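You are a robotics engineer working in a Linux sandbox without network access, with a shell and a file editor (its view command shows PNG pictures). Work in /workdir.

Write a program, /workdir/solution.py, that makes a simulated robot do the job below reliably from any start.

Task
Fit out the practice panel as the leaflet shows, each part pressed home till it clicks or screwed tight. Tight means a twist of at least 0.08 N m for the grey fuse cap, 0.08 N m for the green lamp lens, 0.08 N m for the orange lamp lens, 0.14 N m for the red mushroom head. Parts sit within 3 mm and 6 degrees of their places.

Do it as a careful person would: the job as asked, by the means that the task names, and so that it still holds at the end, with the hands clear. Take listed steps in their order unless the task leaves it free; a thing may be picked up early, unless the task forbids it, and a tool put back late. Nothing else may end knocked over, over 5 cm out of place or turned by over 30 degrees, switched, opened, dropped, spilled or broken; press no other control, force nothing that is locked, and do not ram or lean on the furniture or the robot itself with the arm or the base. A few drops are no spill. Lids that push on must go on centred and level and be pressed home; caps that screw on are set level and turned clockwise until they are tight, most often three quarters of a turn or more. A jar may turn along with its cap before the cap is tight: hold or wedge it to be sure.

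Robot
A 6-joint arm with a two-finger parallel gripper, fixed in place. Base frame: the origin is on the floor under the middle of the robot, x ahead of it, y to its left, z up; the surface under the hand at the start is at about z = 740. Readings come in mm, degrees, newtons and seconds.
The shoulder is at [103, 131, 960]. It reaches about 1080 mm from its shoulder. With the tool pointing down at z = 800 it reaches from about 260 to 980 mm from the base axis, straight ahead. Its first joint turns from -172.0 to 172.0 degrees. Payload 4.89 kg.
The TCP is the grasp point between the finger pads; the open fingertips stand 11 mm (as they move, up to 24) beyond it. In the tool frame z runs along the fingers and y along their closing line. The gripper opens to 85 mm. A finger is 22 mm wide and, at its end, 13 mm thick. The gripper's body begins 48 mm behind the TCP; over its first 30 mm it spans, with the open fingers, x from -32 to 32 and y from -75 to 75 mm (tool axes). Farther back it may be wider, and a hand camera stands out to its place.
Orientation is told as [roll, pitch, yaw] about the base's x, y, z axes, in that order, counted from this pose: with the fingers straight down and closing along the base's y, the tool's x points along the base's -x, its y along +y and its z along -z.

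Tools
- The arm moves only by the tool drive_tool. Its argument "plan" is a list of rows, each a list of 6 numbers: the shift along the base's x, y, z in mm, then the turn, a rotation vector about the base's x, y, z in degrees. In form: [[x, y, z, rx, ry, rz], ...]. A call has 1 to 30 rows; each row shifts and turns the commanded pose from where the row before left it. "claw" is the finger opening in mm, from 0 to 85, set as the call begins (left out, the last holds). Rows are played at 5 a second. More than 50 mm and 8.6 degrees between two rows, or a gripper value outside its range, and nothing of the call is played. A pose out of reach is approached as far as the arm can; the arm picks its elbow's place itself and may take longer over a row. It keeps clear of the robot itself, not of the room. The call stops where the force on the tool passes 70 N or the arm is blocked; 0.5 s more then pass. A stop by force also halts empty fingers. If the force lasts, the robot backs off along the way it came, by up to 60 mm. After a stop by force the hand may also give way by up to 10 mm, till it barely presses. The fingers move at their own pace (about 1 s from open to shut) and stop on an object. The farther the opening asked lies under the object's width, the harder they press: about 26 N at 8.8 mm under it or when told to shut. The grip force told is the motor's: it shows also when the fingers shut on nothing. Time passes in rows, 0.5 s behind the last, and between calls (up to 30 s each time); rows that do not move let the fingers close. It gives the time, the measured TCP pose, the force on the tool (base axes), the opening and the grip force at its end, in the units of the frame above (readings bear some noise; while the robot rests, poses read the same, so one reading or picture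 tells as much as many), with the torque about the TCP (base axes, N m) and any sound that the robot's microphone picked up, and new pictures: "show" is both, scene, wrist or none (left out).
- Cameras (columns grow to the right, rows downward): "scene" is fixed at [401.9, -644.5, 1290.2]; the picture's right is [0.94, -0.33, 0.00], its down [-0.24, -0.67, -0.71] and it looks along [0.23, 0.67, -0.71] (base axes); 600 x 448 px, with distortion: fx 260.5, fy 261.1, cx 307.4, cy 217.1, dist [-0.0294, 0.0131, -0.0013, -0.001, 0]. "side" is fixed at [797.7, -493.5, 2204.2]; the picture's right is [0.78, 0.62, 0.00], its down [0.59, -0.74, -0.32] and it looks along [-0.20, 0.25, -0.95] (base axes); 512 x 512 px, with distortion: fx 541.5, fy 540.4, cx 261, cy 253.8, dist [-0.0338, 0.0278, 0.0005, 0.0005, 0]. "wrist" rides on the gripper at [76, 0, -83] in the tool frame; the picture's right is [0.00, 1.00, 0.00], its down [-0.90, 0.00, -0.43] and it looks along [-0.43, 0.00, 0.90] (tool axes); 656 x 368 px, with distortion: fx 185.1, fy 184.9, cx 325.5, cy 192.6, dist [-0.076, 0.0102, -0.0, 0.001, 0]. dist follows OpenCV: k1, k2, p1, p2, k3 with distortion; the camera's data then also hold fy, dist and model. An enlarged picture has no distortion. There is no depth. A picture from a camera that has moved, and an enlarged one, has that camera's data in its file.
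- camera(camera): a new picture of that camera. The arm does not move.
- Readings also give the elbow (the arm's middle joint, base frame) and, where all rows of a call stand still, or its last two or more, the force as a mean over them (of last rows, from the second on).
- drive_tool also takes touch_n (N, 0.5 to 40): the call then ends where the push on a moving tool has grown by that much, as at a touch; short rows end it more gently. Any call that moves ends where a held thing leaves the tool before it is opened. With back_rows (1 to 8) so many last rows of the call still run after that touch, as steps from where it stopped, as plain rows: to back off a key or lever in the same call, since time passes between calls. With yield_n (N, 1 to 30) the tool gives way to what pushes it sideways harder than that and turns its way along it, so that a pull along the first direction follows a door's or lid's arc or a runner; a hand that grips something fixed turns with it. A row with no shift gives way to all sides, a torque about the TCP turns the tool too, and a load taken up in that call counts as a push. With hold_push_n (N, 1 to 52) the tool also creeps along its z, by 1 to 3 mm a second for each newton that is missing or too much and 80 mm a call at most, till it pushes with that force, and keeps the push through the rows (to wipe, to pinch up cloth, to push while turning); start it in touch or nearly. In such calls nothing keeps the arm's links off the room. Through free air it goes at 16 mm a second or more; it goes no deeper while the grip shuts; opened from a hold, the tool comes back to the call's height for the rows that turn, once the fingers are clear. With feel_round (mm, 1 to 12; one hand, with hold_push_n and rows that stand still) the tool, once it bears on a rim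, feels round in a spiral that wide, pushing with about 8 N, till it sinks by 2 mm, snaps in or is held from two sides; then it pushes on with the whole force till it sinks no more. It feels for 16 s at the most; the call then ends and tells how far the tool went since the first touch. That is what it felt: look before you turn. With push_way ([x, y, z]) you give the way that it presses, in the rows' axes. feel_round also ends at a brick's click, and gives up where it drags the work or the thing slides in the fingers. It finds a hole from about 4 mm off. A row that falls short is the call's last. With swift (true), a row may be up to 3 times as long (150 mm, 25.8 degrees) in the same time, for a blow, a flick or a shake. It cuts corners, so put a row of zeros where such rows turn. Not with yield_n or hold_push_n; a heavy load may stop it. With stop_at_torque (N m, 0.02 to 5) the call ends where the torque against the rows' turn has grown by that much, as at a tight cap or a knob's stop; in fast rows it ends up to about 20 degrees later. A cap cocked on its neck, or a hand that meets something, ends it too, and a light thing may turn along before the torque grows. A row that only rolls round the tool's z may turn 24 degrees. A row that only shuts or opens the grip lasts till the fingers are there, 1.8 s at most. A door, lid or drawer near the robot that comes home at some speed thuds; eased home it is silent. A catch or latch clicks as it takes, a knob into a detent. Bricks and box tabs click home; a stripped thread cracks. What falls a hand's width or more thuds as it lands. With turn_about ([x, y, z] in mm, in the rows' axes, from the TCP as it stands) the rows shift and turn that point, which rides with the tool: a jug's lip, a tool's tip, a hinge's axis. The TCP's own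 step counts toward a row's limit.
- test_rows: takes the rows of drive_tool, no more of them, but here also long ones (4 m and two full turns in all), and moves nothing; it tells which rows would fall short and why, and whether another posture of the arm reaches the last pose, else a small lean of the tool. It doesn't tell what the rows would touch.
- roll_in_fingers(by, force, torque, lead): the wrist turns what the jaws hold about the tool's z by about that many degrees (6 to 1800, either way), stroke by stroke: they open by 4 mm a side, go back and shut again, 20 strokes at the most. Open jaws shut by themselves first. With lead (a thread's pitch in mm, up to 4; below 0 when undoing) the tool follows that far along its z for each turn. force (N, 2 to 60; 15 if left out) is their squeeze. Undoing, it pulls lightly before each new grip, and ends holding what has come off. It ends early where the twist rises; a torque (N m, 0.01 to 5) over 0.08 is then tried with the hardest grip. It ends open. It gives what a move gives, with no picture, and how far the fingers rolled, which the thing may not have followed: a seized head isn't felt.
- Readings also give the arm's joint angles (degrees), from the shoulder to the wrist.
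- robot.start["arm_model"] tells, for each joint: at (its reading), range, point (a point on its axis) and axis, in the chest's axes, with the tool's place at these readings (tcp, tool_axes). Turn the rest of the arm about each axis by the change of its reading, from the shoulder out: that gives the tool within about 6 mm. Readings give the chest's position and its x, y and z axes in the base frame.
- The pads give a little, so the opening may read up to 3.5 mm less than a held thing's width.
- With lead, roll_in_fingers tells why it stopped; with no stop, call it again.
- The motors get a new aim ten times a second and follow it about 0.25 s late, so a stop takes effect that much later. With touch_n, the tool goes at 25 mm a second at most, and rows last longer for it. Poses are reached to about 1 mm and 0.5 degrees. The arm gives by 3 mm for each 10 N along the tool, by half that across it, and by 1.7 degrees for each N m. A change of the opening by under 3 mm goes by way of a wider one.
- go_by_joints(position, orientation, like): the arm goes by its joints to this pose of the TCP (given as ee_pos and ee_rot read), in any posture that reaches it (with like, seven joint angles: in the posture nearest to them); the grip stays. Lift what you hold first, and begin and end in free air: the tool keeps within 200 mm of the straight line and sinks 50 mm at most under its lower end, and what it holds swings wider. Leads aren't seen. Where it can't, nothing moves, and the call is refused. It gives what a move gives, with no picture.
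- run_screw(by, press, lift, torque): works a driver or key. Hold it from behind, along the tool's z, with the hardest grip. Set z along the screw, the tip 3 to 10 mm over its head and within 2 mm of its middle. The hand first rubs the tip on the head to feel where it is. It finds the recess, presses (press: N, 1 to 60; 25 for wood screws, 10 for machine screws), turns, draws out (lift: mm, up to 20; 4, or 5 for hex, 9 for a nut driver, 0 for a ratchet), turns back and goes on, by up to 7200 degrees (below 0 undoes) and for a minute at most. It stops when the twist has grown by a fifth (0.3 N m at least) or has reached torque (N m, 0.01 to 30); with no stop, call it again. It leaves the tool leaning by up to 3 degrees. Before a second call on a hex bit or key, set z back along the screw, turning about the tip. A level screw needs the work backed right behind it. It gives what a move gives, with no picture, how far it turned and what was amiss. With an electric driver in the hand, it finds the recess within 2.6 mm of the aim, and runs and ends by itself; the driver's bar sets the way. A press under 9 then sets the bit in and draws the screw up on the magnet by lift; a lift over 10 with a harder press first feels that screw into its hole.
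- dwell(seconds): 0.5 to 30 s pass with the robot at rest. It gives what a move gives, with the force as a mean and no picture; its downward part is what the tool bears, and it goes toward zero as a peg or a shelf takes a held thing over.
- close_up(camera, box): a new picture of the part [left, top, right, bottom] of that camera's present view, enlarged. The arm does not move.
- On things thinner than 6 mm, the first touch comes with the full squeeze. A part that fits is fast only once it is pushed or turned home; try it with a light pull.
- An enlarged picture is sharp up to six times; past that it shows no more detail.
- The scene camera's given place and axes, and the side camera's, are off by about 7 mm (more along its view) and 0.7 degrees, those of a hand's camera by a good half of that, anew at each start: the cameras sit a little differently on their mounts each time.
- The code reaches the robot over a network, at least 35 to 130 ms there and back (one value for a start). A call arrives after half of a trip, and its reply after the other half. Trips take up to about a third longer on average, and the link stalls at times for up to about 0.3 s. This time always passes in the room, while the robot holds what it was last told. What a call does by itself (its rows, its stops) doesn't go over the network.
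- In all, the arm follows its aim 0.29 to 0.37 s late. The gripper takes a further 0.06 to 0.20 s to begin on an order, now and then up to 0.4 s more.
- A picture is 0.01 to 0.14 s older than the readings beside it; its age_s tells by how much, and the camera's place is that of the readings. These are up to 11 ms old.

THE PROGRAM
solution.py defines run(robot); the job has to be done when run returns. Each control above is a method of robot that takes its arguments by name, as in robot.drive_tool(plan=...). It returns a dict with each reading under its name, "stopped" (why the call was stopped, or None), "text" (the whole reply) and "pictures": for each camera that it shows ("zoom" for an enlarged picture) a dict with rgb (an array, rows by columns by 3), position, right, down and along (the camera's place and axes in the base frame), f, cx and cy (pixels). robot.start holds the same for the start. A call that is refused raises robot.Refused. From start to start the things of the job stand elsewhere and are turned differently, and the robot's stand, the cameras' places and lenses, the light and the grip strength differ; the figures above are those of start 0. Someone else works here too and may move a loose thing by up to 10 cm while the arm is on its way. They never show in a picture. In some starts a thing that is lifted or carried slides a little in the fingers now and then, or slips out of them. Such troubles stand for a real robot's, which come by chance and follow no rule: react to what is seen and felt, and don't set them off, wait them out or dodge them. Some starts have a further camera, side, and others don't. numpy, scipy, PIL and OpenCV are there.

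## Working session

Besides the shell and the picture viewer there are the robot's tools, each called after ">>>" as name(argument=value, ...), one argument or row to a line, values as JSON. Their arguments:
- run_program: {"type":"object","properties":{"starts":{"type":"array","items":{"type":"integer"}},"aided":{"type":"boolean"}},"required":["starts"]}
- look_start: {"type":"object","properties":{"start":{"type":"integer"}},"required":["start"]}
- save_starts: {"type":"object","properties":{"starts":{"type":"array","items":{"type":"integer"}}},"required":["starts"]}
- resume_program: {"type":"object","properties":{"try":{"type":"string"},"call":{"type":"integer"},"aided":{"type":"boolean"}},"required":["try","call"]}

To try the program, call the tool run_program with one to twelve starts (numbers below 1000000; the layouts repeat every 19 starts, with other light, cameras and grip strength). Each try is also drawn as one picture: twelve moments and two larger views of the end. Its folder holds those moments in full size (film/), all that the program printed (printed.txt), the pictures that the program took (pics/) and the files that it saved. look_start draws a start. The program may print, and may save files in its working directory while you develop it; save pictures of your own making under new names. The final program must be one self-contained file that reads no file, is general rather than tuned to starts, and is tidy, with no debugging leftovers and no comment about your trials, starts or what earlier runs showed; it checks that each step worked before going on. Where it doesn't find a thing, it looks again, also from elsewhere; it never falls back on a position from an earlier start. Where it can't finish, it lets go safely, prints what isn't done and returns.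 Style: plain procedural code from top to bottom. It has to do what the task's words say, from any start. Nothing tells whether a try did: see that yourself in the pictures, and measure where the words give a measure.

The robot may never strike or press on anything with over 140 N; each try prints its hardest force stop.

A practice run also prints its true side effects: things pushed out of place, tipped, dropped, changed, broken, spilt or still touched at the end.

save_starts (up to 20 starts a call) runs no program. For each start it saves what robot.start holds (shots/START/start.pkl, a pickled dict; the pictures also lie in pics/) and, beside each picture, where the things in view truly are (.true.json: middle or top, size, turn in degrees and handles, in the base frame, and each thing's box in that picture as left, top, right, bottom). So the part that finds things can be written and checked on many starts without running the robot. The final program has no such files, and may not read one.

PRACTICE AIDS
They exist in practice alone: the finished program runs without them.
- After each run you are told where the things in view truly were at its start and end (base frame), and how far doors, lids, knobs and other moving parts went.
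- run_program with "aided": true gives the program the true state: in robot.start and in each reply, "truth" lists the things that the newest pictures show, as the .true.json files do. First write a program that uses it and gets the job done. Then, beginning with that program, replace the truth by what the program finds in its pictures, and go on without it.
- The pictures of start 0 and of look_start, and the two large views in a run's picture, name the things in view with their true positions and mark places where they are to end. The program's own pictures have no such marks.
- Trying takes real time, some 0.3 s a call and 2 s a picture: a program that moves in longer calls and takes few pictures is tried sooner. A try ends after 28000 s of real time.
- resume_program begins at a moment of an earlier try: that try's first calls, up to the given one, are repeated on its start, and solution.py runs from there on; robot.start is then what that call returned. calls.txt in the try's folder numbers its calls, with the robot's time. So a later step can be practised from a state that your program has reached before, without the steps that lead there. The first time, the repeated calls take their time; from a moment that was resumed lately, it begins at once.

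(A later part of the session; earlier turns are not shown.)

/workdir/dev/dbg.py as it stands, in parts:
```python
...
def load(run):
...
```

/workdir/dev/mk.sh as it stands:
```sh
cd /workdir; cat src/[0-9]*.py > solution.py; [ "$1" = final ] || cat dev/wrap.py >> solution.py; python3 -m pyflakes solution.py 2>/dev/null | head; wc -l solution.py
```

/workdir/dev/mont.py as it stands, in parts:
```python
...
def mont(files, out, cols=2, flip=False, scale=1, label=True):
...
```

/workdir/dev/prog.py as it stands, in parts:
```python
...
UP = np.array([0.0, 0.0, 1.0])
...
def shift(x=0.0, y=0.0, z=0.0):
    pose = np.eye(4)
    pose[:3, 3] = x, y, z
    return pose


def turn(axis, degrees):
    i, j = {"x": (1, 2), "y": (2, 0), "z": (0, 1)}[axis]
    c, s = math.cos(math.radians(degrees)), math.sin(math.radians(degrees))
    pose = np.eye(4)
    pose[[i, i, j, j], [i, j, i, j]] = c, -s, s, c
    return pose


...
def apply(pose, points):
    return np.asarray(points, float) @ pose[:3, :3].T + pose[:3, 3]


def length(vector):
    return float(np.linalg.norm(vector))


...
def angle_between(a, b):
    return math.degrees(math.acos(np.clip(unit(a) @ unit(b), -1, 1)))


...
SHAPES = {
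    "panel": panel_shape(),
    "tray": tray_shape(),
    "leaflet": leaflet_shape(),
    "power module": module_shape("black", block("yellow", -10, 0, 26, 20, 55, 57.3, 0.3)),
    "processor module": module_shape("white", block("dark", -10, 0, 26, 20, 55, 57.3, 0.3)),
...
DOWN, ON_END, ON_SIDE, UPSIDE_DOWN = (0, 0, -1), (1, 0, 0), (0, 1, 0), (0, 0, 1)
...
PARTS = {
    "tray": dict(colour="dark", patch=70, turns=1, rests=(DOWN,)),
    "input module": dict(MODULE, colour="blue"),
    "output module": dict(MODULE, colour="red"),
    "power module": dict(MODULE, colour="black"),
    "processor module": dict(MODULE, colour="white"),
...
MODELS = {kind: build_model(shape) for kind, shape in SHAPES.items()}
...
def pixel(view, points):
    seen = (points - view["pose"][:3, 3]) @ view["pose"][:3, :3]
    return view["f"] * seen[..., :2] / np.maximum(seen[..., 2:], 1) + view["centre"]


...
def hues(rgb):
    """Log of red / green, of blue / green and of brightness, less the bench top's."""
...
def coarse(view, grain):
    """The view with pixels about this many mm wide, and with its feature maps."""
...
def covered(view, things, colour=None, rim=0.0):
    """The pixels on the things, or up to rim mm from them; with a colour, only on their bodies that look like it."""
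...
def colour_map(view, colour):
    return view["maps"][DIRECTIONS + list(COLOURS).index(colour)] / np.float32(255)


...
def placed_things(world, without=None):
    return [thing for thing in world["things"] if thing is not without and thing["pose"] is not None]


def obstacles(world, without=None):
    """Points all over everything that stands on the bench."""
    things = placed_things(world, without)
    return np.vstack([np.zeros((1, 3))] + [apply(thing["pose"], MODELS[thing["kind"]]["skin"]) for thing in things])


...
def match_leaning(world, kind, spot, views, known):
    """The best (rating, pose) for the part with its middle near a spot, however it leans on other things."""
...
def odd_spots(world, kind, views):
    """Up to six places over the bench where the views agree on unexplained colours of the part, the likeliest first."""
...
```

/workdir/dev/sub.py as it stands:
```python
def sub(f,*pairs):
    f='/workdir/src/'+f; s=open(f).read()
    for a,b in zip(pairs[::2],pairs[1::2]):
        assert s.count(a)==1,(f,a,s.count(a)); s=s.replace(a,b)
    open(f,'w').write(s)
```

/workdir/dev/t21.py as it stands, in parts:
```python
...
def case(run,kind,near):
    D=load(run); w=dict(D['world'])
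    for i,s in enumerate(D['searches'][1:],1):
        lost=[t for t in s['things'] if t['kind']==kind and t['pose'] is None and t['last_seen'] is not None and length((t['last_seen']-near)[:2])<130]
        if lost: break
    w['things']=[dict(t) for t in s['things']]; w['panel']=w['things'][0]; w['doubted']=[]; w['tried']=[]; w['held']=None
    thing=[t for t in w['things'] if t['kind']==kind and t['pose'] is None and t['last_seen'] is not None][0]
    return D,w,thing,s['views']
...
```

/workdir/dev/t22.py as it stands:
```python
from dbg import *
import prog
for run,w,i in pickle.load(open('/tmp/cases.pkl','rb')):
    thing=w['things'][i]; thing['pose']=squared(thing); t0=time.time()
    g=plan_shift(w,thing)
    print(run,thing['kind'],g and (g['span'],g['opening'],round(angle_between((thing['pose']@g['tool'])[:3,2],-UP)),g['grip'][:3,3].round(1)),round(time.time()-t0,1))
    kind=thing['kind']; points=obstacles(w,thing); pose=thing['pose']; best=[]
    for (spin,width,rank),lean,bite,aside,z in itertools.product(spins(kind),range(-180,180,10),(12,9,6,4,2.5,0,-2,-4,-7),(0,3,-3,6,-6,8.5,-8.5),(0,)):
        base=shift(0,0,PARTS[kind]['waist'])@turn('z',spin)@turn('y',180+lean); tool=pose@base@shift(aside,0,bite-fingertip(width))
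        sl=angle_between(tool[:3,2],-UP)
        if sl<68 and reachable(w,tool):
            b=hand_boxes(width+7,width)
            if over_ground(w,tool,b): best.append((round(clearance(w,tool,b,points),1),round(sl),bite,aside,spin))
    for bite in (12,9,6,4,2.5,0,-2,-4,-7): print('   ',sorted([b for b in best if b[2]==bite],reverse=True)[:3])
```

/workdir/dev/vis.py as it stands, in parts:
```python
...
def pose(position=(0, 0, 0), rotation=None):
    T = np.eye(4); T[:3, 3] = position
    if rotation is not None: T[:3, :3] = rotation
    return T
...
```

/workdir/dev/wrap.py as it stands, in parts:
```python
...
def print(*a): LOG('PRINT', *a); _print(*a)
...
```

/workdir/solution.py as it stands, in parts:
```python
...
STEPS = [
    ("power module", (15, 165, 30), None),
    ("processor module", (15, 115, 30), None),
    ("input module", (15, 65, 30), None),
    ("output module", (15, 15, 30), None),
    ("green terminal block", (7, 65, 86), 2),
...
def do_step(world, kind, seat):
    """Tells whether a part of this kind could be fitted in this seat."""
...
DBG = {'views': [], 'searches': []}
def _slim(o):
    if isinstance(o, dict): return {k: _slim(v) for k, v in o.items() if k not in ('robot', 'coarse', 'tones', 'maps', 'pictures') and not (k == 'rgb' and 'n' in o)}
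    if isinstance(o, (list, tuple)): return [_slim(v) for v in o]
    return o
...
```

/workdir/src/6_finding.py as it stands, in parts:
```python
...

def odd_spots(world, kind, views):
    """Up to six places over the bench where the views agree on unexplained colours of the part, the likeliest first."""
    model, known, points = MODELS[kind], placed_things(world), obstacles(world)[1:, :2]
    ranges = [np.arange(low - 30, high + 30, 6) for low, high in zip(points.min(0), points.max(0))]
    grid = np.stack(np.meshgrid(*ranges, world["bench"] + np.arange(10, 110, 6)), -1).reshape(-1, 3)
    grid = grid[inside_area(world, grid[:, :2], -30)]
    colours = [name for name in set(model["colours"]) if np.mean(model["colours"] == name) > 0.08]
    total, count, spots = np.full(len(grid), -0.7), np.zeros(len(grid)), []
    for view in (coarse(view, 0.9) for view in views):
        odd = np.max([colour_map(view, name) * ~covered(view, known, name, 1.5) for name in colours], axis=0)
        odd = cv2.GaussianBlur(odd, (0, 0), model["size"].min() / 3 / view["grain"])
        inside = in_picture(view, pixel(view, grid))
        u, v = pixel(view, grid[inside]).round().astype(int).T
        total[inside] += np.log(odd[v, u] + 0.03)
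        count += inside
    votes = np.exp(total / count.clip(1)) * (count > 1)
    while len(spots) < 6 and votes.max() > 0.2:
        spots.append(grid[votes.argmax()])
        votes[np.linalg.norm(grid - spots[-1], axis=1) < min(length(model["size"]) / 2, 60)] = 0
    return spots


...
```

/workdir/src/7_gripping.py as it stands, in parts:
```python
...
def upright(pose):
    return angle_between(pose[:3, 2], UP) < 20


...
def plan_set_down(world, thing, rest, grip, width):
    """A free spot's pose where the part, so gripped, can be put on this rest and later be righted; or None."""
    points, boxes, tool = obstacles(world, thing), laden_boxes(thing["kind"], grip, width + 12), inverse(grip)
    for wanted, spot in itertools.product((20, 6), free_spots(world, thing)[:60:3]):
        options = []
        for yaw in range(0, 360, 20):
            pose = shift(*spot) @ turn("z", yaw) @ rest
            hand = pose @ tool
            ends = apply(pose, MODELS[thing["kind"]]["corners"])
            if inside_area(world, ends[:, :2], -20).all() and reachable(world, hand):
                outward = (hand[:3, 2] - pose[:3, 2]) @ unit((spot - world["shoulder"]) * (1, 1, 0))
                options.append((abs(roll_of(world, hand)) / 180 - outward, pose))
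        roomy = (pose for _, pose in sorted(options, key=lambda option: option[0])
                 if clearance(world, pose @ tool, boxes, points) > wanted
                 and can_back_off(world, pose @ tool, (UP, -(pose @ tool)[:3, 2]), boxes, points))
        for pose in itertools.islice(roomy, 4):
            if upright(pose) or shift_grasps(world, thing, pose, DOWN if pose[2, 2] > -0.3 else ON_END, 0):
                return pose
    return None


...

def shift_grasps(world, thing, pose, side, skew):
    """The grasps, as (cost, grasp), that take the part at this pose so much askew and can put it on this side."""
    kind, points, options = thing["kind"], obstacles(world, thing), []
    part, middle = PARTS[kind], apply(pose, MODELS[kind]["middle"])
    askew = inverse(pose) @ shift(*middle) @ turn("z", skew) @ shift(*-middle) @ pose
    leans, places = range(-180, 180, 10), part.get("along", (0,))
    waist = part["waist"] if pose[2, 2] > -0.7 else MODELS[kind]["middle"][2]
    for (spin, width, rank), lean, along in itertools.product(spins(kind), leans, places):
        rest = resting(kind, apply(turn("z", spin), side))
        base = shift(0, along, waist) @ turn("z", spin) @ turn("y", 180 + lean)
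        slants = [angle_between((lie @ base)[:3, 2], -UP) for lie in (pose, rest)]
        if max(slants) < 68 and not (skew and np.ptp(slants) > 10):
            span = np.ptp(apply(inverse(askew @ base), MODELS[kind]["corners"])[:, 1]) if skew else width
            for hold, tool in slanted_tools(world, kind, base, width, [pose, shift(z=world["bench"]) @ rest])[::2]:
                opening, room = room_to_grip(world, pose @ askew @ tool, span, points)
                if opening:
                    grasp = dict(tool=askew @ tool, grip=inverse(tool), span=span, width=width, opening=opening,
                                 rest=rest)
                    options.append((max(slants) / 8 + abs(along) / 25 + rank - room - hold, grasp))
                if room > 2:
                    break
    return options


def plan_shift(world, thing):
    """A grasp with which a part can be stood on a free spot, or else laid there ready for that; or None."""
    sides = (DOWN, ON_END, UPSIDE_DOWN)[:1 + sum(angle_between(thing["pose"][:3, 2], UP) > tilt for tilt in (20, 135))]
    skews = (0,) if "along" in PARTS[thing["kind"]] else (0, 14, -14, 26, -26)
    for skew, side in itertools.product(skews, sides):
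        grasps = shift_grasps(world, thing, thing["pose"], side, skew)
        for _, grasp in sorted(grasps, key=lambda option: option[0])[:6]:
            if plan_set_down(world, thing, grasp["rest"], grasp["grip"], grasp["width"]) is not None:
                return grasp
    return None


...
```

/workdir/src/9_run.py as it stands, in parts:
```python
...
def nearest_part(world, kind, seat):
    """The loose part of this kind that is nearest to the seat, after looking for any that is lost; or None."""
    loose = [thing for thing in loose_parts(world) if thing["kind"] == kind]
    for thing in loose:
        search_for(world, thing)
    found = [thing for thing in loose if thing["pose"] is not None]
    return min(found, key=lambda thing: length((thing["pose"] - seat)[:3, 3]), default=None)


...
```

View /tmp/a.png

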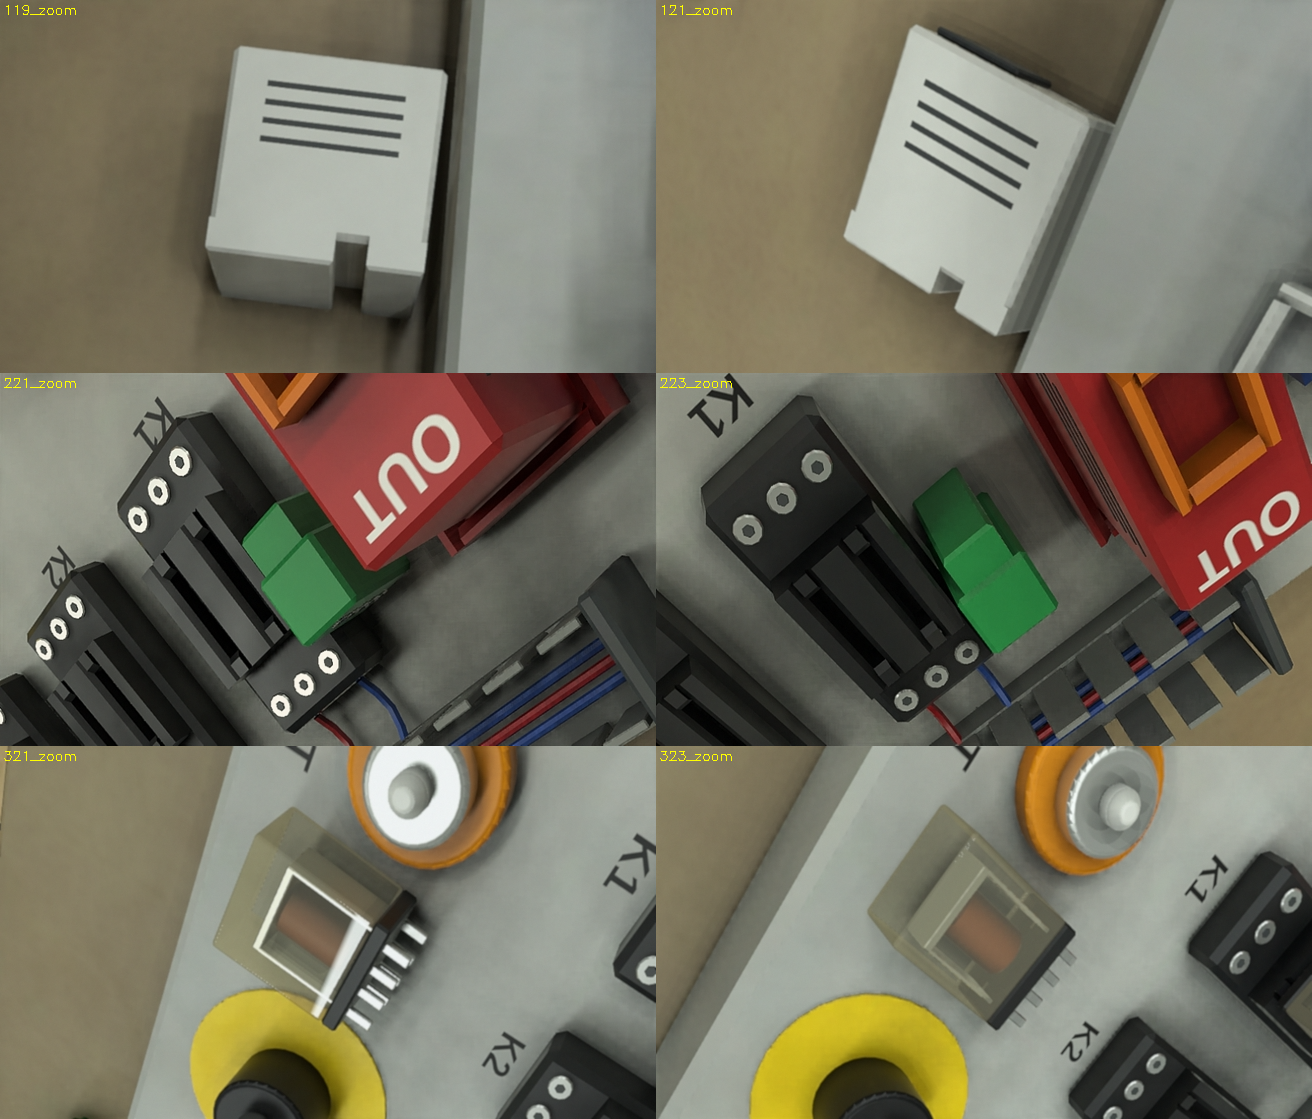

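```bash
cd /workdir; cp -r src src_v26; python3 - <<'EOF'
import sys; sys.path.insert(0,'dev')
from sub import sub
sub('7_gripping.py', '''def shift_grasps(world, thing, pose, side, skew):
    """The grasps, as (cost, grasp), that take the part at this pose so much askew and can put it on this side."""
''', '''def shift_grasps(world, thing, pose, side, skew=0, endwise=False):
    """The grasps, as (cost, grasp), that take the part at this pose, askew or by its ends, and put it on this side."""
''', '''        base = shift(0, along, waist) @ turn("z", spin) @ turn("y", 180 + lean)
''', '''        if endwise:
            width, waist = MODELS[kind]["size"][2], MODELS[kind]["middle"][2]
        base = shift(0, along, waist) @ turn("z", spin) @ turn("x", 90 * endwise) @ turn("y", 180 + lean)
''', '''DOWN if pose[2, 2] > -0.3 else ON_END, 0):''', '''DOWN if pose[2, 2] > -0.3 else ON_END):''',
'''    sides = (DOWN, ON_END, UPSIDE_DOWN)[:1 + sum(angle_between(thing["pose"][:3, 2], UP) > tilt for tilt in (20, 135))]
    skews = (0,) if "along" in PARTS[thing["kind"]] else (0, 14, -14, 26, -26)
    for skew, side in itertools.product(skews, sides):
        grasps = shift_grasps(world, thing, thing["pose"], side, skew)
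''', '''    part, tilt = PARTS[thing["kind"]], angle_between(thing["pose"][:3, 2], UP)
    sides = (DOWN, ON_END, UPSIDE_DOWN)[:1 + sum(tilt > least for least in (20, 135))]
    ways = [(side, skew) for skew in ((0,) if "along" in part else (0, 14, -14, 26, -26)) for side in sides]
    if part["turns"] and "along" not in part and 45 < tilt < 135:
        ways.insert(len(sides), (ON_END, 0, True))
    for way in ways:
        grasps = shift_grasps(world, thing, thing["pose"], *way)
''')
sub('9_run.py', '''    """The loose part of this kind that is nearest to the seat, after looking for any that is lost; or None."""
''', '''    """The loose part of this kind nearest to the seat, standing ones first, after a search for lost ones; or None."""
''', '''    return min(found, key=lambda thing: length((thing["pose"] - seat)[:3, 3]), default=None)
''', '''    return min(found, key=lambda part: (not upright(part["pose"]), length((part["pose"] - seat)[:3, 3])), default=None)
''')
EOF
cd dev; sed -i 's/^    kind=thing\[.kind.\]; points.*/    continue\n&/' t22.py; python3 t22.py
cat > t23.py <<'EOF'
from t21 import *
D,w,thing,views=case('026_start12','processor module',np.array((500,340,0)))
T=np.array([463,305,798.])
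for i in (2,3,4,5):
    s=D['searches'][i]; w['things']=[dict(t) for t in s['things']]; w['panel']=w['things'][0]
    sp=odd_spots(w,'processor module',s['views']); print(i,len(s['views']),[round(length(p-T)) for p in sp])
    if i==2:
        p=min(sp,key=lambda p:length(p-T)); q,pose=match_leaning(w,'processor module',p,s['views'],placed_things(w)); print(q,apply(pose,MODELS['processor module']['middle'])-T,angle_between(pose[:3,2],UP))
        thing=[t for t in w['things'] if t['kind']=='processor module'][0]; thing['pose']=pose; g=plan_shift(w,thing); print(g and g['span'])
EOF
python3 t23.py
```

```text
026_start12 relay (np.float64(41.0), np.float64(53.0), 0, array([  0. , -20.5,  13.1])) 3.5
026_start5 processor module (56, 68.0, 0, array([32. ,  0. ,  7.6])) 2.1
026_start1 green terminal block (np.float64(24.6), np.float64(31.6), 10, array([ -6. , -12.3,  14.6])) 6.9
026_start17 relay (np.float64(41.0), np.float64(53.0), 0, array([ -3. , -20.5,  16.1])) 3.9
2 3 [78]Traceback (most recent call last):
  File "/workdir/dev/t23.py", line 8, in <module>
    p=min(sp,key=lambda p:length(p-T)); q,pose=match_leaning(w,'processor module',p,s['views'],placed_things(w)); print(q,apply(pose,MODELS['processor module']['middle'])-T,angle_between(pose[:3,2],UP))
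                                                                                                                          ~~~~~^^^^^^^^^^^^^^^^^^^^^^^^^^^^^^^^^^^^^^^^^^^
  File "/workdir/dev/prog.py", line 71, in apply
    return np.asarray(points, float) @ pose[:3, :3].T + pose[:3, 3]
                                       ~~~~^^^^^^^^
TypeError: 'NoneType' object is not subscriptable
```

```bash
cd /workdir/dev; cat > t24.py <<'EOF'
from t21 import *
D,w,thing,views=case('026_start12','processor module',np.array((500,340,0)))
s=D['searches'][2]; w['things']=[dict(t) for t in s['things']]; w['panel']=w['things'][0]
ims=[]
for v in s['views']+D['searches'][4]['views']:
    v=coarse(v,0.9); light=hues(v['rgb'])[...,2]; face=covered(v,[w['panel']])&(colour_map(v,'white')>0.5)
    med=np.median(light[face]); d=light-med
    im=np.uint8(np.clip(128+d*500,0,255)); im=cv2.cvtColor(im,cv2.COLOR_GRAY2BGR); im[~face]=(0,80,0)
    ims.append(cv2.resize(im,(656,373)))
mont(ims,'/tmp/a.png',2)
EOF
python3 t24.py
```

```text
(no output)
```

View /tmp/a.png

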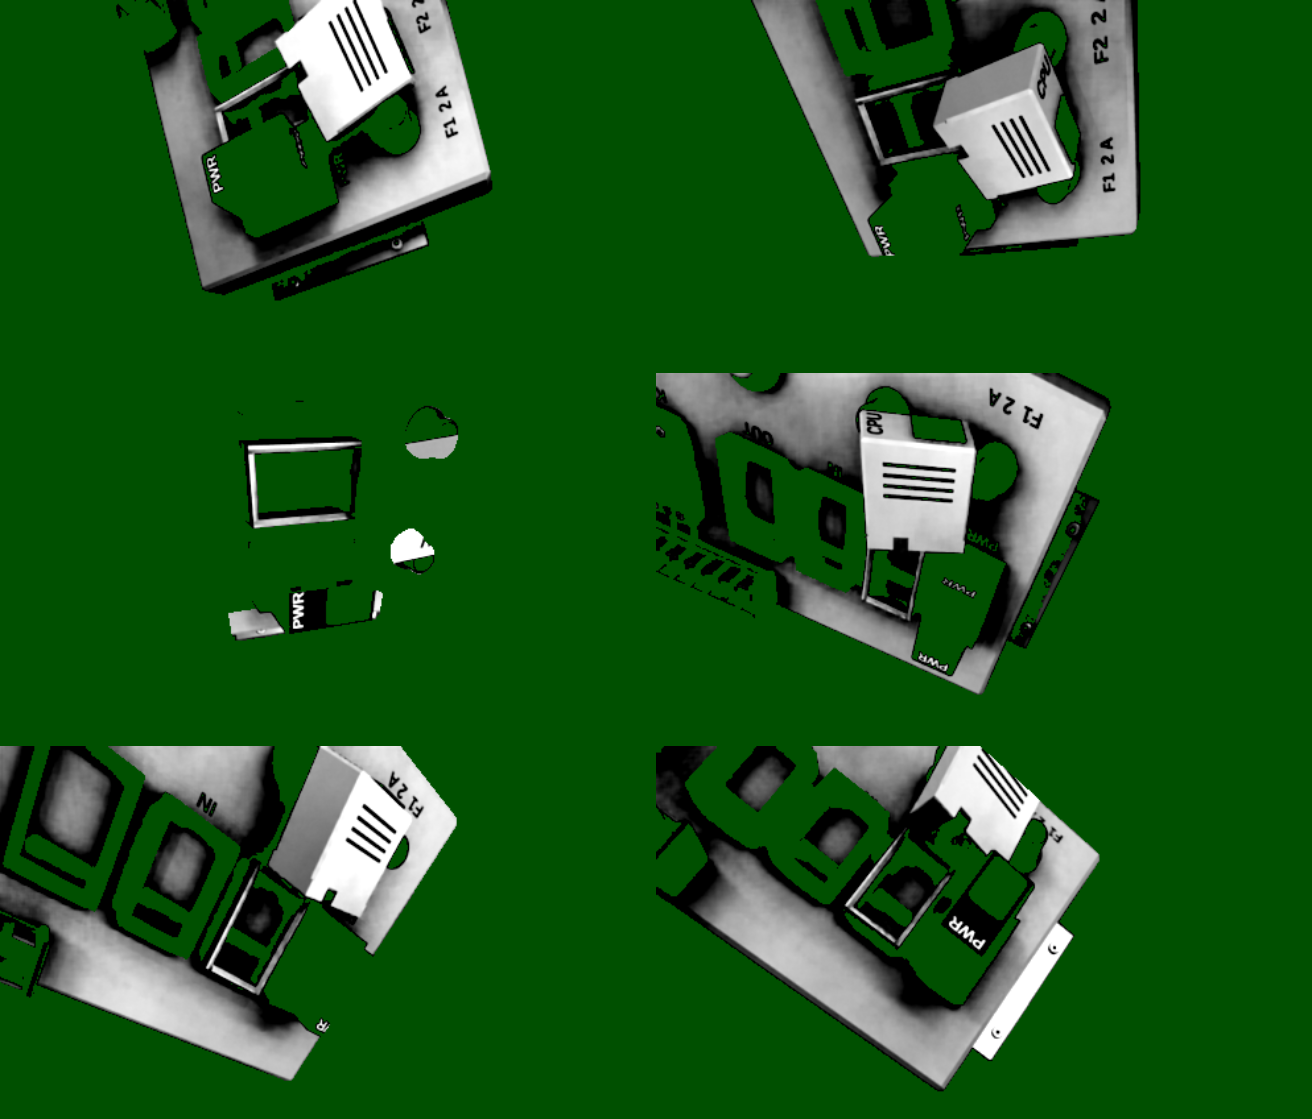

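```bash
cd /workdir; python3 - <<'EOF'
import sys; sys.path.insert(0,'dev')
from sub import sub
sub('6_finding.py', '''def odd_spots(world, kind, views):
''', '''def unexplained(world, view, colour):
    """How much each pixel shows this colour where no known thing has it, or a white brighter than the panel's."""
    odd = colour_map(view, colour) * ~covered(view, placed_things(world), colour, 1.5)
    face = covered(view, [world["panel"]]) & (colour_map(view, colour) > 0.5)
    if colour == "white" and face.any():
        light = hues(view["rgb"])[..., 2]
        odd = np.maximum(odd, face * ((light - np.median(light[face])) / 0.1 - 1).clip(0, 1))
    return odd


def odd_spots(world, kind, views):
''', '''    model, known, points = MODELS[kind], placed_things(world), obstacles(world)[1:, :2]
''', '''    model, points = MODELS[kind], obstacles(world)[1:, :2]
''', '''        odd = np.max([colour_map(view, name) * ~covered(view, known, name, 1.5) for name in colours], axis=0)
''', '''        odd = np.max([unexplained(world, view, colour) for colour in colours], axis=0)
''')
EOF
cd dev; cat >> t24.py <<'EOF'
v=coarse(s['views'][2],0.9); c=apply(w['panel']['pose'],SHAPES['panel'][0][1]); print(abs(pixel(v,c)).max(), ((c-v['pose'][:3,3])@v['pose'][:3,2]).min())
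EOF
python3 t24.py; python3 t23.py
```

```text
17201.712510501027 7.27474804815935
2 3 [17, 58, 36, 40, 79, 64]
0.4487939678605424 [2.38 0.12 0.63] 96.63734798008642
57.3
3 18 [144, 136, 142, 146, 131, 147]
4 3 [20, 26, 45, 84, 63, 87]
5 18 [125, 144, 14, 141, 490, 481]
```

```bash
cd /workdir; head -3 runs/026_start12/calls.txt | cut -c1-200; grep -nE " (32[4-9]|33[0-2]|127[6-9]|128[0-2])\.[0-9]" runs/026_start12/calls.txt | cut -c1-150 | head -20; echo; grep -nE " (41[2-9])\.[0-9]" runs/026_start1/calls.txt | cut -c1-150|head; echo;  grep -nE " (65[4-9]|66[01])\.[0-9]" runs/026_start17/calls.txt | cut -c1-150|head
```

```text
1 2.8 s drive_tool
2 2.9 s close_up
3 8.3 s drive_tool
138:138 325.5 s drive_tool
139:139 327.4 s drive_tool
140:140 327.5 s camera
141:141 327.6 s camera
142:142 330.7 s drive_tool
472:472 1276.2 s drive_tool
473:473 1277.6 s drive_tool
474:474 1279.5 s drive_tool
475:475 1281.4 s drive_tool

177:177 413.6 s drive_tool
178:178 415.5 s drive_tool
179:179 415.6 s camera
180:180 415.6 s camera
181:181 418.5 s drive_tool

272:272 655.4 s drive_tool
273:273 657.3 s drive_tool
274:274 657.4 s camera
275:275 657.5 s camera
276:276 660.3 s drive_tool
```

```bash
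cd /workdir; cat > dev/mkres.py <<'EOF'
from t21 import *
S={}
for t,run,kind,near,step in [(331,'026_start12','processor module',(500,340,0),1),(1281,'026_start12','relay',(696,-50,0),7),(418,'026_start1','green terminal block',(600,-50,0),4),(660,'026_start17','relay',(580,-80,0),None)]:
    D,w,thing,views=case(run,kind,np.array(near))
    w['things']=[dict(x,searches=2 if x is thing else x['searches']) for x in w['things']]; w['panel'],w['leaflet']=w['things'][:2]
    if step is None: step=6+sum(x['kind']=='relay' and x['fitted'] for x in w['things'])
    S[t]=(w,step); print(t,step,thing['last_seen'])
pickle.dump(S,open('/workdir/dev/res.pkl','wb'))
EOF
cat > dev/resume.py <<'EOF'

# ======== resume from a saved state (practice only)
def run(robot):
    S = _pk.load(open('/workdir/dev/res.pkl', 'rb'))
    w, step = S[min(S, key=lambda t: abs(t - robot.start['t']))]
    w.update(robot=robot, reading=robot.start, opening=robot.start['gripper_width'], latched=False); DBG['world'] = w; DBG['first'] = 1
    kind, place, _ = STEPS[step]
    try:
        for _ in range(2 if kind == 'relay' and step == 7 else 1):
            print('done', do_step(w, kind, w['panel']['pose'] @ shift(*STEPS[step][1]))); step += 1
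    except Exception: print(_tb.format_exc())
    _pk.dump(_slim(DBG), open('dbg.pkl', 'wb'))
EOF
cd dev; python3 mkres.py; cd ..; sh dev/mk.sh; cat dev/resume.py >> solution.py
```

```text
331 1 [507.55 344.35 925.2 ]
1281 7 [695.18  -7.79 760.78]
418 4 [629.2  -70.35 897.8 ]
660 7 [ 616.8 -109.6  860.9]
1849 solution.py
```

>>> resume_program(
  try="026_start12",
  call=142,
)

```text
start 12: the program ran to its end; ended at 952 s after 198 calls; force stops 0; side effects: none; picture: runs/027_start12/film.png
truly, at the start (base frame, mm): white fuse middle [655.0, 126.0, 759.0], turned 108.0 degrees; white fuse middle [493.0, -107.0, 759.0], turned 110.0 degrees; black power module middle [402.0, 518.0, 769.0], turned -9.0 degrees; white processor module middle [394.0, 622.0, 769.0], turned 169.0 degrees; blue input module middle [534.0, 586.0, 772.0], turned -175.0 degrees; red output module middle [367.0, 251.0, 772.0], turned 165.0 degrees; green terminal block middle [673.0, 206.0, 752.0], turned 33.0 degrees; orange terminal block middle [719.0, -162.0, 752.0], turned -69.0 degrees; clear relay middle [695.0, -8.0, 760.0], turned 46.0 degrees; clear relay middle [690.0, -310.0, 760.0], turned -110.0 degrees; clear relay middle [665.0, 53.0, 760.0], turned 112.0 degrees; grey fuse cap middle [396.0, -182.0, 754.0], turned 92.0 degrees; grey fuse cap middle [772.0, -185.0, 754.0], turned 81.0 degrees; green lamp lens middle [484.0, -219.0, 751.0], turned 56.0 degrees; orange lamp lens middle [363.0, 47.0, 751.0], turned -157.0 degrees; red mushroom head middle [441.0, -95.0, 754.0], turned 158.0 degrees
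truly, at the end (base frame, mm): white fuse middle [655.0, 126.0, 759.0], turned 108.0 degrees; white fuse middle [493.0, -107.0, 759.0], turned 110.0 degrees; black power module middle [541.0, 471.0, 769.0], turned -130.0 degrees; white processor module middle [489.0, 191.0, 801.0], turned 0.0 degrees; blue input module middle [534.0, 586.0, 772.0], turned -175.0 degrees; red output module middle [367.0, 251.0, 772.0], turned 165.0 degrees; green terminal block middle [673.0, 206.0, 752.0], turned 33.0 degrees; orange terminal block middle [719.0, -162.0, 752.0], turned -69.0 degrees; clear relay middle [695.0, -8.0, 760.0], turned 46.0 degrees; clear relay middle [690.0, -310.0, 760.0], turned -110.0 degrees; clear relay middle [665.0, 53.0, 760.0], turned 112.0 degrees; grey fuse cap middle [396.0, -182.0, 754.0], turned 92.0 degrees; grey fuse cap middle [772.0, -185.0, 754.0], turned 81.0 degrees; green lamp lens middle [484.0, -219.0, 751.0], turned 56.0 degrees; orange lamp lens middle [363.0, 47.0, 751.0], turned -157.0 degrees; red mushroom head middle [441.0, -95.0, 754.0], turned 158.0 degrees
processor module: it lies otherwise than it seemed to
processor module: it lies otherwise than it seemed to
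processor module: it lies otherwise than it seemed to
processor module: it lies otherwise than it seemed to
processor module: it lies otherwise than it seemed to
processor module: it isn't where it was seen
processor module: it isn't where it was seen
processor module: it is nowhere to be seen
done False
```

>>> resume_program(
  try="026_start1",
  call=181,
)

```text
start 1: the program ran to its end; ended at 1057 s after 288 calls; force stops 0; side effects: none; picture: runs/028_start1/film.png
truly, at the start (base frame, mm): white fuse middle [422.0, -155.0, 759.0], turned -21.0 degrees; white fuse middle [706.0, -119.0, 759.0], turned 96.0 degrees; black power module middle [573.0, 282.0, 769.0], turned 149.0 degrees; white processor module middle [747.0, 3.0, 769.0], turned 124.0 degrees; blue input module middle [461.0, 236.0, 772.0], turned 77.0 degrees; red output module middle [704.0, 330.0, 772.0], turned 14.0 degrees; green terminal block middle [709.0, -230.0, 752.0], turned -66.0 degrees; orange terminal block middle [476.0, -497.0, 752.0], turned -148.0 degrees; clear relay middle [908.0, -363.0, 760.0], turned 19.0 degrees; clear relay middle [633.0, -258.0, 760.0], turned 95.0 degrees; clear relay middle [810.0, -225.0, 760.0], turned 106.0 degrees; grey fuse cap middle [773.0, -89.0, 754.0], turned 115.0 degrees; grey fuse cap middle [550.0, -306.0, 754.0], turned 139.0 degrees; green lamp lens middle [421.0, -290.0, 751.0], turned 5.0 degrees; orange lamp lens middle [481.0, -286.0, 751.0], turned -39.0 degrees; red mushroom head middle [500.0, -417.0, 754.0], turned -134.0 degrees
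truly, at the end (base frame, mm): white fuse middle [422.0, -155.0, 759.0], turned -21.0 degrees; white fuse middle [706.0, -119.0, 759.0], turned 96.0 degrees; black power module middle [618.0, 309.0, 769.0], turned -49.0 degrees; white processor module middle [754.0, 7.0, 769.0], turned 124.0 degrees; blue input module middle [772.0, 70.0, 760.0], turned -69.0 degrees; red output module middle [704.0, 330.0, 772.0], turned 14.0 degrees; green terminal block middle [567.0, 47.0, 778.0], turned -90.0 degrees; orange terminal block middle [476.0, -497.0, 752.0], turned -148.0 degrees; clear relay middle [908.0, -363.0, 760.0], turned 19.0 degrees; clear relay middle [633.0, -258.0, 760.0], turned 95.0 degrees; clear relay middle [810.0, -225.0, 760.0], turned 106.0 degrees; grey fuse cap middle [773.0, -89.0, 754.0], turned 115.0 degrees; grey fuse cap middle [550.0, -306.0, 754.0], turned 139.0 degrees; green lamp lens middle [421.0, -290.0, 751.0], turned 5.0 degrees; orange lamp lens middle [481.0, -286.0, 751.0], turned -39.0 degrees; red mushroom head middle [500.0, -417.0, 754.0], turned -134.0 degrees
green terminal block: it won't go into its seat
green terminal block: it won't go into its seat
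green terminal block: it won't go into its seat
green terminal block: it isn't in its seat
green terminal block: it is nowhere to be seen
done False
```

>>> resume_program(
  try="026_start17",
  call=276,
)

```text
start 17: the program ran to its end; ended at 986 s after 137 calls; force stops 0; side effects: none; picture: runs/029_start17/film.png
truly, at the start (base frame, mm): white fuse middle [488.0, -255.0, 759.0], turned 126.0 degrees; white fuse middle [835.0, -367.0, 759.0], turned -94.0 degrees; black power module middle [569.0, 511.0, 769.0], turned 98.0 degrees; white processor module middle [719.0, 316.0, 769.0], turned -24.0 degrees; blue input module middle [565.0, 382.0, 772.0], turned -9.0 degrees; red output module middle [541.0, 307.0, 772.0], turned 93.0 degrees; green terminal block middle [532.0, -447.0, 752.0], turned -15.0 degrees; orange terminal block middle [764.0, 49.0, 752.0], turned -44.0 degrees; clear relay middle [763.0, -85.0, 760.0], turned -178.0 degrees; clear relay middle [613.0, -525.0, 760.0], turned -139.0 degrees; clear relay middle [564.0, -234.0, 760.0], turned -122.0 degrees; grey fuse cap middle [859.0, -309.0, 754.0], turned -112.0 degrees; grey fuse cap middle [787.0, -189.0, 754.0], turned 154.0 degrees; green lamp lens middle [488.0, -209.0, 751.0], turned 8.0 degrees; orange lamp lens middle [523.0, -330.0, 751.0], turned 68.0 degrees; red mushroom head middle [580.0, -368.0, 754.0], turned -83.0 degrees
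truly, at the end (base frame, mm): white fuse middle [488.0, -255.0, 759.0], turned 126.0 degrees; white fuse middle [835.0, -367.0, 759.0], turned -94.0 degrees; black power module middle [669.0, 548.0, 755.0], turned -178.0 degrees; white processor module middle [691.0, 273.0, 769.0], turned -33.0 degrees; blue input module middle [622.0, 89.0, 816.0], turned -88.0 degrees; red output module middle [635.0, 45.0, 807.0], turned -90.0 degrees; green terminal block middle [532.0, -447.0, 752.0], turned -15.0 degrees; orange terminal block middle [761.0, 45.0, 752.0], turned -45.0 degrees; clear relay middle [632.0, -24.0, 812.0], turned 89.0 degrees; clear relay middle [633.0, -70.0, 806.0], turned -90.0 degrees; clear relay middle [633.0, -120.0, 806.0], turned 90.0 degrees; grey fuse cap middle [859.0, -309.0, 754.0], turned -112.0 degrees; grey fuse cap middle [787.0, -189.0, 754.0], turned 154.0 degrees; green lamp lens middle [460.0, -216.0, 751.0], turned -8.0 degrees; orange lamp lens middle [523.0, -330.0, 751.0], turned 68.0 degrees; red mushroom head middle [580.0, -368.0, 754.0], turned -83.0 degrees
done True
done True
```

>>> resume_program(
  try="026_start12",
  call=475,
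)

```text
start 12: the program ran to its end; ended at 1495 s after 81 calls; force stops 1, the hardest at 101 N; side effects: none; picture: runs/030_start12/film.png
truly, at the start (base frame, mm): white fuse middle [655.0, 126.0, 759.0], turned 108.0 degrees; white fuse middle [493.0, -107.0, 759.0], turned 110.0 degrees; black power module middle [402.0, 518.0, 769.0], turned -9.0 degrees; white processor module middle [394.0, 622.0, 769.0], turned 169.0 degrees; blue input module middle [534.0, 586.0, 772.0], turned -175.0 degrees; red output module middle [367.0, 251.0, 772.0], turned 165.0 degrees; green terminal block middle [673.0, 206.0, 752.0], turned 33.0 degrees; orange terminal block middle [719.0, -162.0, 752.0], turned -69.0 degrees; clear relay middle [695.0, -8.0, 760.0], turned 46.0 degrees; clear relay middle [690.0, -310.0, 760.0], turned -110.0 degrees; clear relay middle [665.0, 53.0, 760.0], turned 112.0 degrees; grey fuse cap middle [396.0, -182.0, 754.0], turned 92.0 degrees; grey fuse cap middle [772.0, -185.0, 754.0], turned 81.0 degrees; green lamp lens middle [484.0, -219.0, 751.0], turned 56.0 degrees; orange lamp lens middle [363.0, 47.0, 751.0], turned -157.0 degrees; red mushroom head middle [441.0, -95.0, 754.0], turned 158.0 degrees
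truly, at the end (base frame, mm): white fuse middle [655.0, 126.0, 759.0], turned 108.0 degrees; white fuse middle [493.0, -107.0, 759.0], turned 110.0 degrees; black power module middle [541.0, 471.0, 769.0], turned -130.0 degrees; white processor module middle [488.0, 190.0, 797.0], turned 0.0 degrees; blue input module middle [369.0, 564.0, 755.0], turned -68.0 degrees; red output module middle [544.0, 128.0, 807.0], turned 148.0 degrees; green terminal block middle [517.0, 247.0, 782.0], turned 90.0 degrees; orange terminal block middle [520.0, 196.0, 780.0], turned -5.0 degrees; clear relay middle [533.0, 30.0, 806.0], turned 90.0 degrees; clear relay middle [534.0, 80.0, 806.0], turned -90.0 degrees; clear relay middle [655.0, 78.0, 750.0], turned -68.0 degrees; grey fuse cap middle [396.0, -182.0, 754.0], turned 92.0 degrees; grey fuse cap middle [772.0, -185.0, 754.0], turned 81.0 degrees; green lamp lens middle [484.0, -219.0, 751.0], turned 56.0 degrees; orange lamp lens middle [363.0, 47.0, 751.0], turned -157.0 degrees; red mushroom head middle [441.0, -95.0, 754.0], turned 158.0 degrees
done True
done True
```

```bash
cd /workdir; for r in 027_start12 028_start1 029_start17 030_start12; do echo "== $r"; cut -c1-220 runs/$r/log.txt | head -48; done; grep -n -i "force\|stop" runs/030_start12/calls.txt | head
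```

```text
== 027_start12
339s c6 p3 search 3 [[processor module None]] 6.31
498s c78 p39 search 18 [[processor module None]] 9.73
676s c123 p60 search 3 [[processor module None]] 8.29
723s c135 p66 shift processor module [524.96 290.23 795.96] [0.06 -0.41 -0.91] 56 56 68.00 26.04
750s c137 p67 measure 1 processor module 0.52 [5.55 12.55 0.00 0.00 0.00 4.44]
750s c137 p67 PRINT processor module: it lies otherwise than it seemed to
750s c137 p67 shift processor module [529.62 303.00 795.96] [0.06 -0.41 -0.91] 56 56 68.00 5.24
770s c139 p68 measure 1 processor module 0.50 [1.65 -11.56 0.00 13.59 72.14 -162.22]
770s c139 p68 PRINT processor module: it lies otherwise than it seemed to
770s c139 p68 shift processor module [530.84 291.52 795.96] [-0.06 0.41 -0.91] 56 56 68.00 26.04
781s c141 p69 measure 1 processor module 0.59 [-0.87 12.90 0.00 12.16 73.08 -163.73]
781s c141 p69 PRINT processor module: it lies otherwise than it seemed to
781s c141 p69 shift processor module [529.91 304.44 795.96] [0.06 -0.41 -0.91] 56 56 68.00 5.24
796s c143 p70 measure 1 processor module 0.61 [-1.84 -13.35 0.00 -0.00 0.00 0.02]
796s c143 p70 PRINT processor module: it lies otherwise than it seemed to
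796s c143 p70 shift processor module [528.06 291.08 795.96] [0.06 -0.41 -0.91] 56 56 68.00 26.04
802s c145 p71 measure 1 processor module 0.58 [1.37 11.65 0.00 10.68 72.74 -162.47]
802s c145 p71 PRINT processor module: it lies otherwise than it seemed to
802s c145 p71 shift processor module [529.06 302.79 795.96] [-0.06 0.41 -0.91] 56 56 68.00 5.24
822s c147 p72 measure 1 processor module 0.47 [-0.63 -9.32 0.00 8.41 73.07 -162.54]
822s c147 p72 PRINT processor module: it isn't where it was seen
830s c153 p75 search 3 [[processor module None]] 0.26
888s c180 p88 short 9 [-4.47 1.79 -1.91 0.25 0.32 0.01] [-8.20 24.60 0.00 89.40 144.30 114.90 -21.40]
905s c189 p93 search 18 [[processor module None]] 5.14
943s c196 p96 shift processor module [563.39 288.64 798.93] [0.00 0.00 -1.00] 30 30 42.00 50.00
952s c198 p97 measure 1 processor module 0.41 [11.44 -12.09 0.00 -0.00 -0.00 -177.77]
952s c198 p97 PRINT processor module: it isn't where it was seen
952s c198 p97 PRINT processor module: it is nowhere to be seen
952s c198 p97 PRINT done False
== 028_start1
420s c6 p3 search 3 [[green terminal block [[718.47 -221.54 752.45] [0.00 0.00 1.00]]]] 1.11
432s c12 p6 grasp green terminal block [718.74 -221.50 752.45] [0.00 0.00 1.00] 30 30 42.00 0.00
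436s c14 p7 measure 1 green terminal block 0.85 [-0.07 0.12 0.00 0.00 0.00 -0.14]
445s c20 p7 shut 29.90 34.60 [0.70 0.50 0.50]
451s c23 p8 grip True [0.86 0.87] [0.00 0.00 0.00]
451s c24 p8   ! drive_tool stopped in row 3: the force on the tool changed by as much as was asked; the commanded pose now lies on the ro None [568.80 44.90 873.50] [0.10 0.60 0.70] 29.90
455s c24 p8 touch [1.24 0.42 -3.30 0.40 0.20 0.22]
455s c25 p8 push {'hold_push_n': 14, 'yield_n': 2} [569.01 42.05 838.66] [-1.50 -2.50 13.60]
458s c26 p9 grip True [0.85 0.86] [0.00 0.00 0.00]
458s c27 p9 push {'hold_push_n': 14, 'feel_round': 2.5} [571.07 40.12 838.36] [-0.30 -1.00 6.80]
477s c28 p10 grip True [0.84 0.84] [0.00 0.00 0.00]
484s c33 p10 push {'hold_push_n': 14, 'feel_round': 4} [571.33 45.83 839.27] [0.20 0.00 8.10]
501s c34 p11 grip True [0.87 0.89] [0.00 0.00 0.00]
501s c34 p11 PRINT green terminal block: it won't go into its seat
509s c37 p12 grip True [0.94 0.94] [0.00 0.00 0.00]
512s c39 p12   ! drive_tool stopped in row 14: the force on the tool changed by as much as was asked; the commanded pose now lies on the r None [573.70 300.00 773.60] [0.10 0.50 0.20] 29.90
516s c39 p12 touch [1.05 -0.04 -9.90 0.05 -0.30 0.20]
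516s c39 p12 release [573.95 300.04 740.15] [-0.17 -0.03 -0.10] False
519s c41 p12 grasp green terminal block [573.95 300.04 752.45] [0.00 0.00 1.00] 30 30 42.00 0.00
520s c43 p13 measure 1 green terminal block 0.80 [-0.17 -0.22 0.00 0.00 0.00 -0.15]
529s c49 p13 shut 30.30 34.70 [-0.30 -0.10 2.10]
538s c52 p14 grip True [0.88 0.88] [0.00 0.00 0.00]
538s c53 p14   ! drive_tool stopped in row 2: the force on the tool changed by as much as was asked; the commanded pose now lies on the ro None [569.90 45.80 874.90] [0.20 0.20 0.80] 30.30
541s c53 p14 touch [0.14 -1.13 -3.50 -0.20 -0.20 -0.08]
541s c54 p14 push {'hold_push_n': 14, 'yield_n': 2} [568.88 43.96 838.65] [-0.30 -2.70 14.10]
544s c55 p15 grip True [0.87 0.87] [0.00 0.00 0.00]
544s c56 p15 push {'hold_push_n': 14, 'feel_round': 2.5} [567.42 43.83 838.76] [0.20 -1.60 7.30]
563s c57 p16 grip True [0.86 0.87] [0.00 0.00 0.00]
570s c62 p16 push {'hold_push_n': 14, 'feel_round': 4} [571.07 49.01 839.87] [1.20 -1.40 7.80]
587s c63 p17 grip True [0.86 0.87] [0.00 0.00 0.00]
587s c63 p17 PRINT green terminal block: it won't go into its seat
596s c66 p18 grip True [0.91 0.92] [0.00 0.00 0.00]
599s c68 p18   ! drive_tool stopped in row 13: the force on the tool changed by as much as was asked; the commanded pose now lies on the r None [574.10 300.40 774.90] [0.80 0.10 -0.20] 30.30
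602s c68 p18 touch [1.29 -0.33 -10.00 -0.02 0.10 -0.00]
602s c68 p18 release [573.71 300.33 740.15] [0.06 0.01 -0.00] False
605s c70 p18 grasp green terminal block [573.71 300.33 752.45] [0.00 0.00 1.00] 30 30 42.00 0.00
606s c72 p19 measure 1 green terminal block 0.80 [-0.01 -0.11 0.00 0.00 0.00 -0.09]
615s c78 p19 shut 30.00 34.70 [0.30 0.10 -0.10]
623s c81 p20 grip True [0.85 0.86] [-0.00 -0.24 -0.00]
631s c86 p20 push {'hold_push_n': 14, 'yield_n': 2} [569.95 43.71 830.79] [-0.50 -2.40 13.30]
634s c87 p21 grip True [0.81 0.83] [0.00 0.00 0.00]
634s c88 p21 push {'hold_push_n': 14, 'feel_round': 2.5} [568.31 43.49 830.49] [1.30 -1.50 8.70]
653s c89 p22 grip True [0.81 0.83] [0.00 0.00 0.00]
660s c94 p22 push {'hold_push_n': 14, 'feel_round': 4} [571.11 43.65 830.29] [-2.80 0.30 6.30]
678s c95 p23 grip True [0.82 0.85] [0.00 0.00 0.00]
678s c95 p23 PRINT green terminal block: it won't go into its seat
687s c98 p24 grip True [0.92 0.94] [0.00 0.00 0.00]
690s c100 p24   ! drive_tool stopped in row 14: the force on the tool changed by as much as was asked; the commanded pose now lies on the r None [574.70 300.50 773.30] [-0.70 -0.10 0.00] 30.00
== 029_start17
671s c6 p3 measure 3 green lens 0.25 [-12.96 -5.24 0.00 0.00 0.00 -3.72]
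671s c6 p3 search 3 [[relay None] [green lens [[460.61 -215.71 751.67] [0.00 0.00 1.00]]]] 5.04
843s c79 p39 search 18 [[relay [[576.92 -276.57 750.65] [0.00 -1.00 0.00]]]] 7.31
868s c85 p42 grasp relay [613.45 -525.23 760.65] [0.00 0.00 1.00] 28 28 40.00 0.00
875s c87 p43 measure 1 relay 0.65 [0.31 -0.09 0.00 0.00 0.00 -0.58]
884s c93 p43 shut 28.20 27.00 [0.80 0.20 0.50]
891s c96 p44 grip True [0.58 0.58] [-0.01 6.22 0.00]
898s c101 p44   ! drive_tool None snap [633.50 -70.40 831.50] [0.40 1.00 22.60] 28.20
898s c101 p44 push {'hold_push_n': 25, 'yield_n': 2} [633.66 -70.26 785.63] [0.40 1.00 22.60]
901s c101 p44 release [632.93 -70.25 785.15] [0.73 -0.01 0.48] True
905s c103 p44 PRINT done True
905s c103 p44 shift relay [577.09 -276.64 750.65] [0.00 -1.00 0.00] 28 28 40.00 40.00
912s c105 p45 measure 1 relay 0.69 [0.23 0.26 0.00 0.00 0.00 -0.08]
923s c111 p45 shut 28.00 26.80 [0.30 0.70 0.70]
937s c115 p46 grip True [0.59 0.73] [0.00 0.00 0.00]
940s c117 p46   ! drive_tool stopped in row 13: the force on the tool changed by as much as was asked; the commanded pose now lies on the r None [616.90 363.20 774.40] [0.30 0.50 0.20] 28.00
943s c117 p46 touch [-1.70 0.12 -9.69 0.12 -0.01 -0.12]
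943s c117 p46 release [626.70 374.88 740.15] [-0.03 -0.05 -0.33] True
946s c119 p46 grasp relay [626.70 374.88 760.65] [0.00 0.00 1.00] 28 28 40.00 0.00
953s c121 p47 measure 1 relay 0.73 [-0.42 0.32 0.00 0.00 0.00 0.35]
962s c127 p47 shut 28.10 26.20 [-0.60 0.20 -0.20]
972s c130 p48 grip True [0.57 0.58] [0.00 0.00 0.00]
979s c135 p48   ! drive_tool None snap [632.90 -120.80 826.30] [-0.90 -1.20 16.40] 28.10
979s c135 p48 push {'hold_push_n': 25, 'yield_n': 2} [633.04 -120.43 785.55] [-0.90 -1.20 16.40]
982s c135 p48 release [632.95 -120.25 785.15] [0.09 -0.19 0.40] True
986s c137 p48 PRINT done True
== 030_start12
1290s c6 p3 search 3 [[processor module None] [relay [[696.17 -101.54 750.78] [0.00 -1.00 0.00]]]] 14.79
1322s c12 p6 grasp relay [690.30 -309.31 760.78] [0.00 0.00 1.00] 28 28 40.00 0.00
1341s c14 p7 measure 1 relay 0.60 [0.03 -0.29 0.00 0.00 0.00 0.26]
1350s c20 p7 shut 27.90 42.40 [-0.60 -0.60 0.50]
1358s c23 p8 grip True [0.61 0.62] [0.01 2.89 -0.00]
1365s c28 p8   ! drive_tool None snap [533.60 79.70 829.40] [-1.20 -0.30 24.30] 27.90
1365s c28 p8 push {'hold_push_n': 25, 'yield_n': 2} [533.68 79.59 785.59] [-1.20 -0.30 24.30]
1368s c28 p8 release [533.07 79.79 785.28] [0.62 -0.20 0.31] True
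1372s c30 p8 PRINT done True
1372s c30 p8 shift relay [696.71 -101.95 750.78] [0.00 -1.00 0.00] 41.00 41.00 53.00 0.00
1379s c32 p9 measure 1 relay 0.60 [0.11 -0.05 0.00 0.00 0.00 -0.46]
1389s c38 p9 shut 40.90 40.70 [0.40 0.20 0.60]
1404s c42 p10 grip True [0.55 0.56] [0.00 0.00 0.00]
1407s c44 p10   ! drive_tool stopped in row 14: the force on the tool changed by as much as was asked; the commanded pose now lies on the r None [424.20 500.80 764.40] [-0.20 0.50 -0.10] 40.90
1410s c44 p10 touch [0.73 -0.68 -10.30 -0.09 -0.05 0.10]
1410s c44 p10 release [442.02 510.93 750.78] [0.01 -0.01 0.30] True
1413s c46 p10 shift relay [424.27 500.68 750.78] [-0.00 -1.00 0.00] 28 28 40.00 40.00
1418s c48 p11 measure 1 relay 0.72 [-0.33 0.12 0.00 0.00 0.00 -0.17]
1429s c54 p11 shut 28.30 42.90 [0.90 -0.80 0.20]
1438s c57 p12 grip True [0.58 0.58] [0.00 0.00 0.00]
1441s c59 p12   ! drive_tool stopped in row 12: the force on the tool changed by as much as was asked; the commanded pose now lies on the r None [424.80 485.00 777.60] [-0.20 1.00 0.50] 28.30
1444s c59 p12 touch [0.20 -0.62 -14.13 0.10 -0.00 -0.00]
1444s c59 p12 release [424.80 500.62 740.28] [0.00 -0.06 4.10] True
1447s c61 p12 grasp relay [424.80 500.62 760.78] [0.00 0.00 1.00] 28 28 40.00 0.00
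1454s c63 p13 measure 1 relay 0.78 [0.54 0.65 0.00 0.00 0.00 -0.32]
1463s c69 p13 shut 28.00 42.60 [0.30 -0.10 -0.20]
1473s c72 p14 grip True [0.68 0.68] [0.00 0.00 0.00]
1481s c77 p14 push {'hold_push_n': 25, 'yield_n': 2} [533.52 29.86 790.09] [-2.00 -0.40 22.90]
1484s c78 p15 grip True [0.65 0.66] [0.00 0.00 0.00]
1484s c79 p15   ! drive_tool stopped in row 11: it sank and bears again, or is held from two sides; the commanded pose is now the measured  snap [533.60 29.80 825.90] [-1.00 1.10 2.60] 28.00
1484s c79 p15 push {'hold_push_n': 25, 'feel_round': 2.5} [533.46 29.74 785.88] [-1.00 1.10 2.60]
1492s c79 p15 release [533.06 29.79 785.28] [0.40 -0.05 0.60] True
1495s c81 p15 PRINT done True
```

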